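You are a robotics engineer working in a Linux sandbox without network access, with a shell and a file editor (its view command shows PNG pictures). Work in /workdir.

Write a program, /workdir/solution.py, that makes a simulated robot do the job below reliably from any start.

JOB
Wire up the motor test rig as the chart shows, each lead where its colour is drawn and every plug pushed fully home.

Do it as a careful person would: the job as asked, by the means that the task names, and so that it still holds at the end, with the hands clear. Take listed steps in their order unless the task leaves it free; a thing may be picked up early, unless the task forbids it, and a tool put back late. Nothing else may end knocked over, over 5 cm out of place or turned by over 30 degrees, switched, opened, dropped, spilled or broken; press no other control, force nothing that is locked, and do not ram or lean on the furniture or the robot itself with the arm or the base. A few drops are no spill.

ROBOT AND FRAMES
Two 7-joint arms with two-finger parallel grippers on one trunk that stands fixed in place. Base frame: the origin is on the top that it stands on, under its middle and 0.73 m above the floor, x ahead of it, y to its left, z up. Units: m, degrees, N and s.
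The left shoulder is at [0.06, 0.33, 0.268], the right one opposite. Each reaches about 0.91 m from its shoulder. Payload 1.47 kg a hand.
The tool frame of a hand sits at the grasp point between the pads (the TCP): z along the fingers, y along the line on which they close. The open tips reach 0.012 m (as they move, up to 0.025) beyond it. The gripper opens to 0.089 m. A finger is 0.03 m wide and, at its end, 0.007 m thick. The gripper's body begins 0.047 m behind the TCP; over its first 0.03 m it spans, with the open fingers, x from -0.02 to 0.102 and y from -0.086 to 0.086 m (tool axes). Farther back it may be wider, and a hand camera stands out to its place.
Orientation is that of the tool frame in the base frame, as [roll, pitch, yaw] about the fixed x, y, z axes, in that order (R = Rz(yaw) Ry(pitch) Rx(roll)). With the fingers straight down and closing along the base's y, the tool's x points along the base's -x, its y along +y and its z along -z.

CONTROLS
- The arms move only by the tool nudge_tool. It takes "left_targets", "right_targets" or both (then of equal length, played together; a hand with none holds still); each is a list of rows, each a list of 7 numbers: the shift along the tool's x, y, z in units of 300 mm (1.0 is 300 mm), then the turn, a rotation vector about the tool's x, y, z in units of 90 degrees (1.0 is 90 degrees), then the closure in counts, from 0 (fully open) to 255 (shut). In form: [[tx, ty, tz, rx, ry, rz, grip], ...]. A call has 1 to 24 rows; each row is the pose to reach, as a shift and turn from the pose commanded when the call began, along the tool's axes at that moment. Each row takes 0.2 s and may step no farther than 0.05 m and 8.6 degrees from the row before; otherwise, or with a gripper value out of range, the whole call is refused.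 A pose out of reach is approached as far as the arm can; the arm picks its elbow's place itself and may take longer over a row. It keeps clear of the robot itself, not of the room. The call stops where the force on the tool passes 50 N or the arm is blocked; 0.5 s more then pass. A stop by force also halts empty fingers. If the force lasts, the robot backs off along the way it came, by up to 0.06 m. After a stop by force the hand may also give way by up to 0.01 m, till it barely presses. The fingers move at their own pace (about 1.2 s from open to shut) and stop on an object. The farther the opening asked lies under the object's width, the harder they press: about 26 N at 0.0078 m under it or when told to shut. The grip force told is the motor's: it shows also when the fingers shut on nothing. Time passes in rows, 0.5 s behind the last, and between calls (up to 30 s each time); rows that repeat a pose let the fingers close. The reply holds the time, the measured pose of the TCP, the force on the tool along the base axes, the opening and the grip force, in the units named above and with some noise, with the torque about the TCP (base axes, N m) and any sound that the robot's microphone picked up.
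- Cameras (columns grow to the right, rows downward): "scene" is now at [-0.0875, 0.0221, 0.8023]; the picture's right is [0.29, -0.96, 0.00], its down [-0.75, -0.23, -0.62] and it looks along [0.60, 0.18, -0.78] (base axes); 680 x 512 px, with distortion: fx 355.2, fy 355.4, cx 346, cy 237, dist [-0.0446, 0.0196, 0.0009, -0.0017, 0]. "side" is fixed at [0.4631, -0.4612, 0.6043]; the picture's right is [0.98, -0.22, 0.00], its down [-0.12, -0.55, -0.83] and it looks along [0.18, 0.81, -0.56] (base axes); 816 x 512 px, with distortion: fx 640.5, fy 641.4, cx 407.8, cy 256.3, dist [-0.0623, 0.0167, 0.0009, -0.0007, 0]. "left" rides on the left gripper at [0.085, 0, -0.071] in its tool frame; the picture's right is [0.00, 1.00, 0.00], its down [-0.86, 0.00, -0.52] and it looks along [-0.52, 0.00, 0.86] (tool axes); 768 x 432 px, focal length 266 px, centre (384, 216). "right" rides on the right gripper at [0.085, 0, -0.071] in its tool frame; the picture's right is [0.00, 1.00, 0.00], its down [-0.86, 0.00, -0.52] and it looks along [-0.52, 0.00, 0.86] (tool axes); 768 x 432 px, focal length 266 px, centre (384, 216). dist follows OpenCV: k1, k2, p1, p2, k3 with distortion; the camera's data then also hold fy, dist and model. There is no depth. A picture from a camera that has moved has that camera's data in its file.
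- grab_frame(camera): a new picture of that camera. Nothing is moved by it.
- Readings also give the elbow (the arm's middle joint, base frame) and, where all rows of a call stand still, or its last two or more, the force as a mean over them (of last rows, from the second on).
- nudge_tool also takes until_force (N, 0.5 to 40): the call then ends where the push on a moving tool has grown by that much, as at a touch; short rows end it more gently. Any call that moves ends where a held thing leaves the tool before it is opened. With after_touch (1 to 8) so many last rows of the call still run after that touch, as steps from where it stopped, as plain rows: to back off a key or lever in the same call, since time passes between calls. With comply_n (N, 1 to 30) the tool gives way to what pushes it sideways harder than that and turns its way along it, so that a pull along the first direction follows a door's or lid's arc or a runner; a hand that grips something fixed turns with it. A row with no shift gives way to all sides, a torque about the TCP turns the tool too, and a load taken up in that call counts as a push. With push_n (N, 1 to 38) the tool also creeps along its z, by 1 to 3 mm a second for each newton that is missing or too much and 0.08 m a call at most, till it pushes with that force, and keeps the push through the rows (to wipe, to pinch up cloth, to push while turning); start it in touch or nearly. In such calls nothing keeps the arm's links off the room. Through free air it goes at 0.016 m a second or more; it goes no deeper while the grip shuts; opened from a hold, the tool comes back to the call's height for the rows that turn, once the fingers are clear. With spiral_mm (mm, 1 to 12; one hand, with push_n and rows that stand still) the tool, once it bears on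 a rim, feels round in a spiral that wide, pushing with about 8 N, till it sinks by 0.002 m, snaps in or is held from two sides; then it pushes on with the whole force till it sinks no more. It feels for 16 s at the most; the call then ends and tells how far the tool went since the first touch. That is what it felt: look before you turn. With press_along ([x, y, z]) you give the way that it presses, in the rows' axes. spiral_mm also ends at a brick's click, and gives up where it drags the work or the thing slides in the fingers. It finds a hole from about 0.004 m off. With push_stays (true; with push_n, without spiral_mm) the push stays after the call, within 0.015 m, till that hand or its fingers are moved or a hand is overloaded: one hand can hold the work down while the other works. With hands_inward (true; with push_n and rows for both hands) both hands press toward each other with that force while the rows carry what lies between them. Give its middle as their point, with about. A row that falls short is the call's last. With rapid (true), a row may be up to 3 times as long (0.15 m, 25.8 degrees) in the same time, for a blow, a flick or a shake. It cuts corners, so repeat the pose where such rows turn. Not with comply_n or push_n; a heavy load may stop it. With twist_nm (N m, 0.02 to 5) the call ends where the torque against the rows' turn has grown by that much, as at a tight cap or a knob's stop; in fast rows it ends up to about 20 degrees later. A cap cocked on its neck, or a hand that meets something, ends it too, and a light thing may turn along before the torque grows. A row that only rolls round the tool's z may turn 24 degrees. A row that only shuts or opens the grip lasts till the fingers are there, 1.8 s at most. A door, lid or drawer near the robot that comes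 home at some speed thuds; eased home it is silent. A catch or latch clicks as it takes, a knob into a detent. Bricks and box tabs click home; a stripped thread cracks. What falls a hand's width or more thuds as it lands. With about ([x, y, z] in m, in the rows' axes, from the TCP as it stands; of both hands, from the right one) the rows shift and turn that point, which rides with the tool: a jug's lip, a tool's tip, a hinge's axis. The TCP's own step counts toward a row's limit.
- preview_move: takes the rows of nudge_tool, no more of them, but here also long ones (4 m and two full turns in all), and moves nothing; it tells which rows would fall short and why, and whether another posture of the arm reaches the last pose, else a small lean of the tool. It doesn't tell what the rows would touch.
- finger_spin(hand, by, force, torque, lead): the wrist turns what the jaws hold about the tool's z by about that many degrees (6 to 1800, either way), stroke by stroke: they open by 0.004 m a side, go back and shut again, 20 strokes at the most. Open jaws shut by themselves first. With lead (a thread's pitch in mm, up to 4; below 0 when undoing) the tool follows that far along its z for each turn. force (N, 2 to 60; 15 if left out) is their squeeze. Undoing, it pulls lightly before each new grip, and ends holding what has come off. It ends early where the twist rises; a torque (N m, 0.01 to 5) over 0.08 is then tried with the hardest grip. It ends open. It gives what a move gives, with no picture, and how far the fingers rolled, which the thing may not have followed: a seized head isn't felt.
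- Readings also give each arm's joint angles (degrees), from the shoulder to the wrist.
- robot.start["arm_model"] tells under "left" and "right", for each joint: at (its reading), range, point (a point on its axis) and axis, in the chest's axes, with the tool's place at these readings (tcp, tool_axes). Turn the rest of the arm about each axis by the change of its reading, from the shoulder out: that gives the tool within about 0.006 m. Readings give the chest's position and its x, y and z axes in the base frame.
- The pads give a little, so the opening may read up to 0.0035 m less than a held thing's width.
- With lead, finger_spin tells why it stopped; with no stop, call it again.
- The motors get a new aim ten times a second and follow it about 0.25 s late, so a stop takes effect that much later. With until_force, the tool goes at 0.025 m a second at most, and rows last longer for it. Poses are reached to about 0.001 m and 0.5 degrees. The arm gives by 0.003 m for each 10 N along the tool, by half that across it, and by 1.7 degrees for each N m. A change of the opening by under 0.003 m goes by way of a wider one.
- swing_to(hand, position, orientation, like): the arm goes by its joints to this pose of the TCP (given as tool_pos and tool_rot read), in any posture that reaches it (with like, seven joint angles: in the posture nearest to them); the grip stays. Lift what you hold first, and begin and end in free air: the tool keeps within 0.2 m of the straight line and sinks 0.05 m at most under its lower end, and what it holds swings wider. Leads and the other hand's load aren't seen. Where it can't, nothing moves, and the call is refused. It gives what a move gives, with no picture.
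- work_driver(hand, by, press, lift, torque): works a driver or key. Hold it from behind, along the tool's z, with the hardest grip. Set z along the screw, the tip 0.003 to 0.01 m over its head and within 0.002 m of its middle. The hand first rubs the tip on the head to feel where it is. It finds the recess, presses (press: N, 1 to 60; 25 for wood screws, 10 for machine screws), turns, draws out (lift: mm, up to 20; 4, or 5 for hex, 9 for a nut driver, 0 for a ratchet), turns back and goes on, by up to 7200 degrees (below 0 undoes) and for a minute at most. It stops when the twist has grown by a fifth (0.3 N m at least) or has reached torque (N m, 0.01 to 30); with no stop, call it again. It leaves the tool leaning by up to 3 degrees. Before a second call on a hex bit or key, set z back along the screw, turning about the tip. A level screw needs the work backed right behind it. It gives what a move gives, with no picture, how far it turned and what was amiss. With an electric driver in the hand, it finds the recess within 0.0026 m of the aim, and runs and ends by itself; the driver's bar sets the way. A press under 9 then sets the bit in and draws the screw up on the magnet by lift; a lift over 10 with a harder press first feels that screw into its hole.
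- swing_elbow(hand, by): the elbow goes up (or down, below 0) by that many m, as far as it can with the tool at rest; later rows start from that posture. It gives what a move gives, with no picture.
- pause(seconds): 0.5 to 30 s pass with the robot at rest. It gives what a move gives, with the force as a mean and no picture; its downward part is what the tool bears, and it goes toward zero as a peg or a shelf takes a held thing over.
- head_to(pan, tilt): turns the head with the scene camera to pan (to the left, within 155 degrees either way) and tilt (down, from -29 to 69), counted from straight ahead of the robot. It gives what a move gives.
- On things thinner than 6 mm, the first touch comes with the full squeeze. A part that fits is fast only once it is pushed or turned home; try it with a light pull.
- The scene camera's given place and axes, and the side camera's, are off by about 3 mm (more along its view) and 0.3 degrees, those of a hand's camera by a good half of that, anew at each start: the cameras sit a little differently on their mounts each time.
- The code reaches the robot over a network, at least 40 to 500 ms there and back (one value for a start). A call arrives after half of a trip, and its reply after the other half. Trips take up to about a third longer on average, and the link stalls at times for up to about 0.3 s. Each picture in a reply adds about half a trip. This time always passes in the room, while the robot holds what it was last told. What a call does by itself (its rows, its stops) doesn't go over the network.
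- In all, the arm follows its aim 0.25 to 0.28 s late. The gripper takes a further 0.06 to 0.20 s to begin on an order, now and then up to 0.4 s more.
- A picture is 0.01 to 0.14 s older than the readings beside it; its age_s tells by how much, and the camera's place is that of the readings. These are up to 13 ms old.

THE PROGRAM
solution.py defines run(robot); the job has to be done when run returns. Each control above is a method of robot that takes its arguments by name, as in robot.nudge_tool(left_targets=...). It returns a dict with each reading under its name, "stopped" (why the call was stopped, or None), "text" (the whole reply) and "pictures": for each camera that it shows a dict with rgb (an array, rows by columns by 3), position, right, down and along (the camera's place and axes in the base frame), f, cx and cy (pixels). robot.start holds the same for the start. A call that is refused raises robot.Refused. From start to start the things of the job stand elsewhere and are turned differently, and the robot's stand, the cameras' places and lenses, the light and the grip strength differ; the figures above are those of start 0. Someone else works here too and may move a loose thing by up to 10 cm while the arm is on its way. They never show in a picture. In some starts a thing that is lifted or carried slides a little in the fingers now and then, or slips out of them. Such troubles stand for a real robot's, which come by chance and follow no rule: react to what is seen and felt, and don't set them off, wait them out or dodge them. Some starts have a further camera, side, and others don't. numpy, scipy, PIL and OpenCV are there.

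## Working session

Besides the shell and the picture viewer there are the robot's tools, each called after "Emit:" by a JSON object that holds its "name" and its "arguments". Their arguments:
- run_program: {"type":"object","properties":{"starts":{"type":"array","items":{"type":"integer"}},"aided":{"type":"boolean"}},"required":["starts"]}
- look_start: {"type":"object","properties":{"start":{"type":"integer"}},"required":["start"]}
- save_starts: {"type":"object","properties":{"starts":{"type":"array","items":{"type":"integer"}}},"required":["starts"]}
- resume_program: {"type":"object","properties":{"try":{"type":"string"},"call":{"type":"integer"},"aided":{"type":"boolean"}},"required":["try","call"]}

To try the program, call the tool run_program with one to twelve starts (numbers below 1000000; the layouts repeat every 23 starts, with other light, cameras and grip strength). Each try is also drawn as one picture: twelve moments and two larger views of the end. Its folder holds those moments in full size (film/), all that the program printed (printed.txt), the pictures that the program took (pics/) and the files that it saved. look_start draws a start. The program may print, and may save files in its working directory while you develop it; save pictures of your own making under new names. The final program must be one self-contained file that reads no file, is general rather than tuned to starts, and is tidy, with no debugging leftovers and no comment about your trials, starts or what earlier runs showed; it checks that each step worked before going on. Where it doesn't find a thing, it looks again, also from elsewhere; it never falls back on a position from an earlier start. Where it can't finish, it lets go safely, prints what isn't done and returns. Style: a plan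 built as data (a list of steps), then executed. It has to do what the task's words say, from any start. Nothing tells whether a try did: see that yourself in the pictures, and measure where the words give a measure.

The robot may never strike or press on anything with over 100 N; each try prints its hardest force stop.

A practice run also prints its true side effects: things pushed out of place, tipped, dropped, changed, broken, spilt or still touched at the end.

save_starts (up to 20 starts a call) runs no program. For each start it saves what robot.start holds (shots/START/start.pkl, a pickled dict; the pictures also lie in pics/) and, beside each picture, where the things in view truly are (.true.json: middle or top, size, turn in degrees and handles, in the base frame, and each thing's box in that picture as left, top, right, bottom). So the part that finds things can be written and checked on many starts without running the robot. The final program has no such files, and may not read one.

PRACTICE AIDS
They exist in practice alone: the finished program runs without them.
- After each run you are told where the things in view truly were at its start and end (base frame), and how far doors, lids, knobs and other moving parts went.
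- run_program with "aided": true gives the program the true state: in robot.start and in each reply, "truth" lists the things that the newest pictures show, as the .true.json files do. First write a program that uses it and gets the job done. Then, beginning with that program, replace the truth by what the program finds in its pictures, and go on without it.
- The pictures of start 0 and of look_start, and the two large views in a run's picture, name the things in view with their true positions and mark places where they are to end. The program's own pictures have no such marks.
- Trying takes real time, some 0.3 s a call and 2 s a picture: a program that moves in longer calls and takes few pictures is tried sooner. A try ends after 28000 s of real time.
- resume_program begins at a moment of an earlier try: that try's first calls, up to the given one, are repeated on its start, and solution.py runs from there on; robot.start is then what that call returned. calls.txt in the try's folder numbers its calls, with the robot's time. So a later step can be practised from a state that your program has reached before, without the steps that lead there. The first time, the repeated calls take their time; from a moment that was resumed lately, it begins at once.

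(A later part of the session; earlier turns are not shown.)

Emit:
{"name": "run_program", "arguments": {"starts": [68,70,71,72,73,74,75,76,77,78,79,80]}}

```text
start 68: the program ran to its end; ended at 885 s after 554 calls; force stops 0; side effects: none; picture: runs/038_start68/film.png
truly, at the start (base frame, m): red test lead middle [0.529, 0.128, 0.002]; red test plug middle [0.62, 0.2, 0.006], turned -124.0 degrees; red test plug middle [0.589, 0.227, 0.006], turned -164.0 degrees; yellow test lead middle [0.471, 0.14, 0.004]; yellow test plug middle [0.531, 0.239, 0.006], turned 155.0 degrees; yellow test plug middle [0.49, 0.254, 0.006], turned 169.0 degrees; green test lead middle [0.693, 0.437, 0.002]; green test plug middle [0.625, 0.319, 0.006], turned 63.0 degrees; green test plug middle [0.592, 0.346, 0.006], turned 50.0 degrees; black test lead middle [0.785, 0.431, 0.002]; black test plug middle [0.738, 0.304, 0.006], turned 73.0 degrees; black test plug middle [0.701, 0.324, 0.006], turned 60.0 degrees; wiring chart middle [0.369, 0.54, 0.133], turned 47.0 degrees
truly, at the end (base frame, m): red test lead middle [0.506, 0.188, 0.025]; red test plug middle [0.498, 0.321, 0.042], turned 33.0 degrees; red test plug middle [0.363, 0.187, 0.042], turned -136.0 degrees; yellow test lead middle [0.514, 0.221, 0.027]; yellow test plug middle [0.556, 0.379, 0.042], turned 33.0 degrees; yellow test plug middle [0.402, 0.224, 0.042], turned -127.0 degrees; green test lead middle [0.715, 0.356, 0.017]; green test plug middle [0.594, 0.417, 0.042], turned 21.0 degrees; green test plug middle [0.652, 0.475, 0.042], turned 42.0 degrees; black test lead middle [0.645, 0.33, 0.023]; black test plug middle [0.46, 0.283, 0.042], turned -130.0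 degrees; black test plug middle [0.69, 0.513, 0.042], turned -109.0 degrees; wiring chart middle [0.369, 0.54, 0.133], turned 47.0 degrees
Trying to wire the yellow lead: the lead is caught.
Trying to wire the red lead: the left hand didn't get through (stopped in row 11 (left hand): the force on the tool changed by as much as was asked; the commanded pose now lies on the row's line, as far along as the tool got).
All eight plugs are home, as the chart shows.

start 70: the program ran to its end; ended at 583 s after 398 calls; force stops 0; side effects: none; picture: runs/038_start70/film.png
truly, at the start (base frame, m): red test lead middle [0.491, 0.119, 0.002]; red test plug middle [0.594, 0.173, 0.006], turned -132.0 degrees; red test plug middle [0.568, 0.206, 0.006], turned -174.0 degrees; yellow test lead middle [0.34, 0.122, 0.002]; yellow test plug middle [0.448, 0.162, 0.006], turned -133.0 degrees; yellow test plug middle [0.427, 0.198, 0.006], turned -163.0 degrees; green test lead middle [0.726, 0.479, 0.002]; green test plug middle [0.656, 0.363, 0.006], turned 62.0 degrees; green test plug middle [0.623, 0.39, 0.006], turned 49.0 degrees; black test lead middle [0.804, 0.425, 0.002]; black test plug middle [0.731, 0.31, 0.006], turned 61.0 degrees; black test plug middle [0.7, 0.338, 0.006], turned 48.0 degrees; wiring chart middle [0.333, 0.521, 0.133], turned 51.0 degrees
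truly, at the end (base frame, m): red test lead middle [0.508, 0.192, 0.023]; red test plug middle [0.498, 0.321, 0.042], turned -126.0 degrees; red test plug middle [0.364, 0.187, 0.042], turned -168.0 degrees; yellow test lead middle [0.535, 0.226, 0.022]; yellow test plug middle [0.556, 0.379, 0.042], turned -130.0 degrees; yellow test plug middle [0.402, 0.225, 0.042], turned -133.0 degrees; green test lead middle [0.721, 0.359, 0.02]; green test plug middle [0.594, 0.417, 0.042], turned -132.0 degrees; green test plug middle [0.652, 0.475, 0.042], turned 41.0 degrees; black test lead middle [0.646, 0.33, 0.024]; black test plug middle [0.46, 0.283, 0.042], turned -147.0 degrees; black test plug middle [0.69, 0.513, 0.042], turned 115.0 degrees; wiring chart middle [0.333, 0.521, 0.133], turned 51.0 degrees
All eight plugs are home, as the chart shows.

start 71: the program ran to its end; ended at 621 s after 416 calls; force stops 0; side effects: none; picture: runs/038_start71/film.png
truly, at the start (base frame, m): red test lead middle [0.482, 0.104, 0.002]; red test plug middle [0.586, 0.156, 0.006], turned -134.0 degrees; red test plug middle [0.561, 0.189, 0.006], turned -175.0 degrees; yellow test lead middle [0.408, 0.148, 0.002]; yellow test plug middle [0.51, 0.203, 0.006], turned -124.0 degrees; yellow test plug middle [0.484, 0.236, 0.006], turned -155.0 degrees; green test lead middle [0.7, 0.474, 0.003]; green test plug middle [0.634, 0.365, 0.006], turned -159.0 degrees; green test plug middle [0.596, 0.376, 0.006], turned 60.0 degrees; black test lead middle [0.719, 0.401, 0.003]; black test plug middle [0.681, 0.267, 0.006], turned -7.0 degrees; black test plug middle [0.647, 0.291, 0.006], turned -17.0 degrees; wiring chart middle [0.333,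 0.476, 0.133], turned 47.0 degrees
truly, at the end (base frame, m): red test lead middle [0.498, 0.184, 0.022]; red test plug middle [0.498, 0.321, 0.042], turned -138.0 degrees; red test plug middle [0.364, 0.187, 0.042], turned 180.0 degrees; yellow test lead middle [0.547, 0.233, 0.021]; yellow test plug middle [0.556, 0.379, 0.042], turned -141.0 degrees; yellow test plug middle [0.402, 0.225, 0.042], turned -136.0 degrees; green test lead middle [0.719, 0.412, 0.018]; green test plug middle [0.594, 0.417, 0.042], turned 67.0 degrees; green test plug middle [0.652, 0.475, 0.042], turned 45.0 degrees; black test lead middle [0.652, 0.337, 0.023]; black test plug middle [0.46, 0.283, 0.042], turned -147.0 degrees; black test plug middle [0.69, 0.513, 0.042], turned -124.0 degrees; wiring chart middle [0.333, 0.476, 0.133], turned 47.0 degrees
All eight plugs are home, as the chart shows.

start 72: the program ran to its end; ended at 783 s after 520 calls; force stops 0; side effects: none; picture: runs/038_start72/film.png
truly, at the start (base frame, m): red test lead middle [0.473, 0.137, 0.003]; red test plug middle [0.59, 0.153, 0.006], turned -114.0 degrees; red test plug middle [0.576, 0.185, 0.006], turned -53.0 degrees; yellow test lead middle [0.451, 0.187, 0.003]; yellow test plug middle [0.543, 0.259, 0.006], turned -53.0 degrees; yellow test plug middle [0.51, 0.284, 0.006], turned -76.0 degrees; green test lead middle [0.72, 0.509, 0.002]; green test plug middle [0.658, 0.393, 0.006], turned 68.0 degrees; green test plug middle [0.621, 0.413, 0.006], turned 60.0 degrees; black test lead middle [0.775, 0.323, 0.002]; black test plug middle [0.684, 0.222, 0.006], turned 51.0 degrees; black test plug middle [0.658, 0.254, 0.006], turned 38.0 degrees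; wiring chart middle [0.314, 0.489, 0.133], turned 37.0 degrees
truly, at the end (base frame, m): red test lead middle [0.457, 0.215, 0.037]; red test plug middle [0.498, 0.321, 0.042], turned 45.0 degrees; red test plug middle [0.363, 0.187, 0.042], turned 45.0 degrees; yellow test lead middle [0.537, 0.245, 0.029]; yellow test plug middle [0.556, 0.379, 0.042], turned 45.0 degrees; yellow test plug middle [0.402, 0.225, 0.042], turned -23.0 degrees; green test lead middle [0.704, 0.344, 0.017]; green test plug middle [0.594, 0.417, 0.042], turned -132.0 degrees; green test plug middle [0.652, 0.475, 0.042], turned 37.0 degrees; black test lead middle [0.645, 0.327, 0.027]; black test plug middle [0.46, 0.283, 0.042], turned -151.0 degrees; black test plug middle [0.69, 0.513, 0.042], turned -136.0 degrees; wiring chart middle [0.314, 0.489, 0.133], turned 37.0 degrees
Trying to wire the yellow lead: something lies under the fingers.
All eight plugs are home, as the chart shows.

start 73: the program ran to its end; ended at 791 s after 424 calls; force stops 0; side effects: none; picture: runs/038_start73/film.png
truly, at the start (base frame, m): red test lead middle [0.439, 0.07, 0.002]; red test plug middle [0.552, 0.098, 0.006], turned -146.0 degrees; red test plug middle [0.534, 0.136, 0.006], turned 173.0 degrees; yellow test lead middle [0.48, 0.197, 0.002]; yellow test plug middle [0.592, 0.228, 0.006], turned -138.0 degrees; yellow test plug middle [0.574, 0.265, 0.006], turned -168.0 degrees; green test lead middle [0.723, 0.492, 0.002]; green test plug middle [0.661, 0.371, 0.006], turned 66.0 degrees; green test plug middle [0.627, 0.396, 0.006], turned 53.0 degrees; black test lead middle [0.782, 0.379, 0.002]; black test plug middle [0.691, 0.278,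 0.006], turned 51.0 degrees; black test plug middle [0.665, 0.31, 0.006], turned 38.0 degrees; wiring chart middle [0.314, 0.515, 0.133], turned 51.0 degrees
truly, at the end (base frame, m): red test lead middle [0.503, 0.181, 0.023]; red test plug middle [0.498, 0.321, 0.042], turned -162.0 degrees; red test plug middle [0.364, 0.187, 0.042], turned -159.0 degrees; yellow test lead middle [0.546, 0.234, 0.022]; yellow test plug middle [0.556, 0.379, 0.042], turned -177.0 degrees; yellow test plug middle [0.402, 0.225, 0.042], turned -105.0 degrees; green test lead middle [0.718, 0.357, 0.017]; green test plug middle [0.594, 0.417, 0.042], turned -170.0 degrees; green test plug middle [0.652, 0.475, 0.042], turned 44.0 degrees; black test lead middle [0.645, 0.328, 0.024]; black test plug middle [0.46, 0.283, 0.042], turned 113.0 degrees; black test plug middle [0.69, 0.513, 0.042], turned -143.0 degrees; wiring chart middle [0.314, 0.515, 0.133], turned 51.0 degrees
All eight plugs are home, as the chart shows.

start 74: the program ran to its end; ended at 624 s after 407 calls; force stops 0; side effects: none; picture: runs/038_start74/film.png
truly, at the start (base frame, m): red test lead middle [0.502, 0.092, 0.002]; red test plug middle [0.59, 0.168, 0.006], turned -120.0 degrees; red test plug middle [0.558, 0.194, 0.006], turned -161.0 degrees; yellow test lead middle [0.373, 0.106, 0.002]; yellow test plug middle [0.481, 0.15, 0.006], turned -131.0 degrees; yellow test plug middle [0.458, 0.185, 0.006], turned -161.0 degrees; green test lead middle [0.709, 0.475, 0.002]; green test plug middle [0.635, 0.361, 0.006], turned 60.0 degrees; green test plug middle [0.604, 0.389, 0.006], turned 47.0 degrees; black test lead middle [0.779, 0.332, 0.002]; black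 test plug middle [0.673, 0.246, 0.006], turned 39.0 degrees; black test plug middle [0.652, 0.283, 0.006], turned 29.0 degrees; wiring chart middle [0.317, 0.485, 0.133], turned 44.0 degrees
truly, at the end (base frame, m): red test lead middle [0.459, 0.143, 0.023]; red test plug middle [0.462, 0.286, 0.042], turned -98.0 degrees; red test plug middle [0.328, 0.151, 0.042], turned 67.0 degrees; yellow test lead middle [0.511, 0.197, 0.021]; yellow test plug middle [0.52, 0.344, 0.042], turned -144.0 degrees; yellow test plug middle [0.366, 0.189, 0.042], turned -135.0 degrees; green test lead middle [0.68, 0.319, 0.018]; green test plug middle [0.559, 0.382, 0.042], turned -100.0 degrees; green test plug middle [0.617, 0.44, 0.042], turned 44.0 degrees; black test lead middle [0.609, 0.292, 0.024]; black test plug middle [0.424, 0.248, 0.042], turned -113.0 degrees; black test plug middle [0.655, 0.478, 0.042], turned -151.0 degrees; wiring chart middle [0.317, 0.485, 0.133], turned 44.0 degrees
All eight plugs are home, as the chart shows.

start 75: the program ran to its end; ended at 666 s after 369 calls; force stops 0; side effects: none; picture: runs/038_start75/film.png
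truly, at the start (base frame, m): red test lead middle [0.445, 0.053, 0.002]; red test plug middle [0.548, 0.107, 0.006], turned -133.0 degrees; red test plug middle [0.522, 0.14, 0.006], turned -174.0 degrees; yellow test lead middle [0.414, 0.127, 0.002]; yellow test plug middle [0.49, 0.214, 0.006], turned -104.0 degrees; yellow test plug middle [0.454, 0.236, 0.006], turned -135.0 degrees; green test lead middle [0.673, 0.362, 0.002]; green test plug middle [0.578, 0.262, 0.006], turned 41.0 degrees; green test plug middle [0.557, 0.299, 0.006], turned 27.0 degrees; black test lead middle [0.806, 0.411, 0.002]; black test plug middle [0.733, 0.296, 0.006], turned 61.0 degrees; black test plug middle [0.701, 0.324, 0.006], turned 48.0 degrees; wiring chart middle [0.375, 0.538, 0.133], turned 47.0 degrees
truly, at the end (base frame, m): red test lead middle [0.503, 0.182, 0.023]; red test plug middle [0.498, 0.321, 0.042], turned -127.0 degrees; red test plug middle [0.363, 0.187, 0.042], turned 36.0 degrees; yellow test lead middle [0.546, 0.233, 0.021]; yellow test plug middle [0.556, 0.379, 0.042], turned -141.0 degrees; yellow test plug middle [0.402, 0.225, 0.042], turned -135.0 degrees; green test lead middle [0.733, 0.422, 0.017]; green test plug middle [0.594, 0.417, 0.042], turned 39.0 degrees; green test plug middle [0.652, 0.475, 0.042], turned 58.0 degrees; black test lead middle [0.645, 0.329, 0.022]; black test plug middle [0.46, 0.283, 0.042], turned -156.0 degrees; black test plug middle [0.69, 0.513, 0.042], turned -133.0 degrees; wiring chart middle [0.375, 0.538, 0.133], turned 47.0 degrees
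All eight plugs are home, as the chart shows.

start 76: the program ran to its end; ended at 728 s after 469 calls; force stops 0; side effects: none; picture: runs/038_start76/film.png
truly, at the start (base frame, m): red test lead middle [0.526, 0.121, 0.003]; red test plug middle [0.632, 0.18, 0.006], turned -64.0 degrees; red test plug middle [0.597, 0.204, 0.006], turned -56.0 degrees; yellow test lead middle [0.466, 0.139, 0.003]; yellow test plug middle [0.544, 0.211, 0.006], turned 75.0 degrees; yellow test plug middle [0.528, 0.244, 0.006], turned -103.0 degrees; green test lead middle [0.703, 0.484, 0.003]; green test plug middle [0.644, 0.364, 0.006], turned 57.0 degrees; green test plug middle [0.609, 0.387, 0.006], turned 57.0 degrees; black test lead middle [0.768, 0.447, 0.002]; black test plug middle [0.734, 0.316, 0.006], turned 79.0 degrees; black test plug middle [0.696, 0.332, 0.006], turned 66.0 degrees; wiring chart middle [0.391, 0.547, 0.133], turned 45.0 degrees
truly, at the end (base frame, m): red test lead middle [0.492, 0.176, 0.023]; red test plug middle [0.498, 0.321, 0.042], turned -139.0 degrees; red test plug middle [0.363, 0.187, 0.042], turned -120.0 degrees; yellow test lead middle [0.546, 0.233, 0.02]; yellow test plug middle [0.556, 0.379, 0.042], turned -119.0 degrees; yellow test plug middle [0.402, 0.225, 0.042], turned -130.0 degrees; green test lead middle [0.649, 0.335, 0.022]; green test plug middle [0.594, 0.417, 0.042], turned 44.0 degrees; green test plug middle [0.652, 0.475, 0.042], turned 43.0 degrees; black test lead middle [0.638, 0.33, 0.024]; black test plug middle [0.46, 0.283, 0.042], turned -139.0 degrees; black test plug middle [0.69, 0.513, 0.042], turned -135.0 degrees; wiring chart middle [0.391, 0.547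, 0.133], turned 45.0 degrees
Trying to wire the black lead: the left hand didn't get through (stopped in row 12 (left hand): the force on the tool changed by as much as was asked; the commanded pose now lies on the row's line, as far along as the tool got).
All eight plugs are home, as the chart shows.

start 77: the program ran to its end; ended at 739 s after 410 calls; force stops 0; side effects: none; picture: runs/038_start77/film.png
truly, at the start (base frame, m): red test lead middle [0.465, 0.081, 0.002]; red test plug middle [0.559, 0.149, 0.006], turned -124.0 degrees; red test plug middle [0.529, 0.178, 0.006], turned -166.0 degrees; yellow test lead middle [0.472, 0.207, 0.002]; yellow test plug middle [0.565, 0.276, 0.006], turned -116.0 degrees; yellow test plug middle [0.534, 0.305, 0.006], turned -147.0 degrees; green test lead middle [0.708, 0.438, 0.003]; green test plug middle [0.636, 0.323, 0.006], turned -131.0 degrees; green test plug middle [0.604, 0.35, 0.006], turned 56.0 degrees; black test lead middle [0.686, 0.34, 0.003]; black test plug middle [0.657, 0.207, 0.006], turned 145.0 degrees; black test plug middle [0.618, 0.223, 0.006], turned 147.0 degrees; wiring chart middle [0.351, 0.545, 0.133], turned 47.0 degrees
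truly, at the end (base frame, m): red test lead middle [0.503, 0.186, 0.023]; red test plug middle [0.498, 0.321, 0.042], turned -124.0 degrees; red test plug middle [0.364, 0.187, 0.042], turned -145.0 degrees; yellow test lead middle [0.547, 0.233, 0.022]; yellow test plug middle [0.556, 0.379, 0.042], turned 64.0 degrees; yellow test plug middle [0.402, 0.225, 0.042], turned -135.0 degrees; green test lead middle [0.703, 0.369, 0.016]; green test plug middle [0.594, 0.417, 0.042], turned -96.0 degrees; green test plug middle [0.652, 0.475, 0.042], turned 42.0 degrees; black test lead middle [0.645, 0.333, 0.024]; black test plug middle [0.46, 0.283, 0.042], turned 94.0 degrees; black test plug middle [0.69, 0.513, 0.042], turned -162.0 degrees; wiring chart middle [0.351, 0.545, 0.133], turned 47.0 degrees
All eight plugs are home, as the chart shows.

start 78: the program ran to its end; ended at 563 s after 387 calls; force stops 0; side effects: none; picture: runs/038_start78/film.png
truly, at the start (base frame, m): red test lead middle [0.456, 0.091, 0.002]; red test plug middle [0.567, 0.128, 0.006], turned -142.0 degrees; red test plug middle [0.546, 0.164, 0.006], turned 177.0 degrees; yellow test lead middle [0.439, 0.194, 0.002]; yellow test plug middle [0.54, 0.252, 0.006], turned -123.0 degrees; yellow test plug middle [0.513, 0.284, 0.006], turned -154.0 degrees; green test lead middle [0.73, 0.497, 0.002]; green test plug middle [0.66, 0.38, 0.006], turned 63.0 degrees; green test plug middle [0.628, 0.406, 0.006], turned 50.0 degrees; black test lead middle [0.767, 0.385, 0.002]; black test plug middle [0.677, 0.283, 0.006], turned 52.0 degrees; black test plug middle [0.65, 0.315, 0.006], turned 39.0 degrees; wiring chart middle [0.325, 0.518, 0.133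], turned 50.0 degrees
truly, at the end (base frame, m): red test lead middle [0.503, 0.182, 0.023]; red test plug middle [0.498, 0.321, 0.042], turned -177.0 degrees; red test plug middle [0.363, 0.187, 0.042], turned -140.0 degrees; yellow test lead middle [0.546, 0.235, 0.023]; yellow test plug middle [0.556, 0.379, 0.042], turned 103.0 degrees; yellow test plug middle [0.402, 0.225, 0.042], turned -136.0 degrees; green test lead middle [0.716, 0.354, 0.017]; green test plug middle [0.594, 0.417, 0.042], turned 49.0 degrees; green test plug middle [0.652, 0.475, 0.042], turned 45.0 degrees; black test lead middle [0.646, 0.328, 0.024]; black test plug middle [0.46, 0.283, 0.042], turned -147.0 degrees; black test plug middle [0.69, 0.513, 0.042], turned 114.0 degrees; wiring chart middle [0.325, 0.518, 0.133], turned 50.0 degrees
All eight plugs are home, as the chart shows.

start 79: the program ran to its end; ended at 698 s after 423 calls; force stops 0; side effects: none; picture: runs/038_start79/film.png
truly, at the start (base frame, m): red test lead middle [0.536, 0.092, 0.002]; red test plug middle [0.629, 0.16, 0.006], turned -124.0 degrees; red test plug middle [0.599, 0.189, 0.006], turned -165.0 degrees; yellow test lead middle [0.439, 0.124, 0.002]; yellow test plug middle [0.536, 0.187, 0.006], turned -120.0 degrees; yellow test plug middle [0.507, 0.218, 0.006], turned -150.0 degrees; green test lead middle [0.662, 0.418, 0.002]; green test plug middle [0.594, 0.3, 0.006], turned 63.0 degrees; green test plug middle [0.561, 0.326, 0.006], turned 51.0 degrees; black test lead middle [0.756, 0.362, 0.002]; black test plug middle [0.671, 0.257, 0.006], turned 54.0 degrees; black test plug middle [0.642, 0.288, 0.006], turned 41.0 degrees; wiring chart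 middle [0.369, 0.519, 0.133], turned 50.0 degrees
truly, at the end (base frame, m): red test lead middle [0.5, 0.182, 0.024]; red test plug middle [0.498, 0.321, 0.042], turned -131.0 degrees; red test plug middle [0.363, 0.187, 0.042], turned -136.0 degrees; yellow test lead middle [0.547, 0.233, 0.021]; yellow test plug middle [0.556, 0.379, 0.042], turned -142.0 degrees; yellow test plug middle [0.402, 0.225, 0.042], turned -137.0 degrees; green test lead middle [0.722, 0.385, 0.017]; green test plug middle [0.594, 0.417, 0.042], turned -126.0 degrees; green test plug middle [0.652, 0.475, 0.042], turned 45.0 degrees; black test lead middle [0.645, 0.329, 0.022]; black test plug middle [0.46, 0.283, 0.042], turned -170.0 degrees; black test plug middle [0.69, 0.513, 0.042], turned -140.0 degrees; wiring chart middle [0.369, 0.519, 0.133], turned 50.0 degrees
All eight plugs are home, as the chart shows.

start 80: the program ran to its end; ended at 504 s after 352 calls; force stops 0; side effects: none; picture: runs/038_start80/film.png
truly, at the start (base frame, m): red test lead middle [0.523, 0.064, 0.002]; red test plug middle [0.589, 0.16, 0.006], turned -84.0 degrees; red test plug middle [0.551, 0.177, 0.006], turned -137.0 degrees; yellow test lead middle [0.406, 0.107, 0.002]; yellow test plug middle [0.49, 0.186, 0.006], turned -110.0 degrees; yellow test plug middle [0.456, 0.211, 0.006], turned -140.0 degrees; green test lead middle [0.708, 0.388, 0.003]; green test plug middle [0.589, 0.314, 0.006], turned -46.0 degrees; green test plug middle [0.581, 0.359, 0.006], turned -53.0 degrees; black test lead middle [0.741, 0.368, 0.003]; black test plug middle [0.66, 0.261, 0.006], turned 27.0 degrees; black test plug middle [0.631, 0.288, 0.006],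 turned 142.0 degrees; wiring chart middle [0.346, 0.493, 0.133], turned 45.0 degrees
truly, at the end (base frame, m): red test lead middle [0.503, 0.182, 0.023]; red test plug middle [0.498, 0.321, 0.042], turned -116.0 degrees; red test plug middle [0.363, 0.187, 0.042], turned -110.0 degrees; yellow test lead middle [0.547, 0.233, 0.021]; yellow test plug middle [0.556, 0.379, 0.042], turned 53.0 degrees; yellow test plug middle [0.402, 0.225, 0.042], turned -134.0 degrees; green test lead middle [0.721, 0.361, 0.017]; green test plug middle [0.594, 0.417, 0.042], turned -140.0 degrees; green test plug middle [0.652, 0.475, 0.042], turned 44.0 degrees; black test lead middle [0.645, 0.329, 0.022]; black test plug middle [0.46, 0.283, 0.042], turned 59.0 degrees; black test plug middle [0.69, 0.513, 0.042], turned -135.0 degrees; wiring chart middle [0.346, 0.493, 0.133], turned 45.0 degrees
All eight plugs are home, as the chart shows.
```

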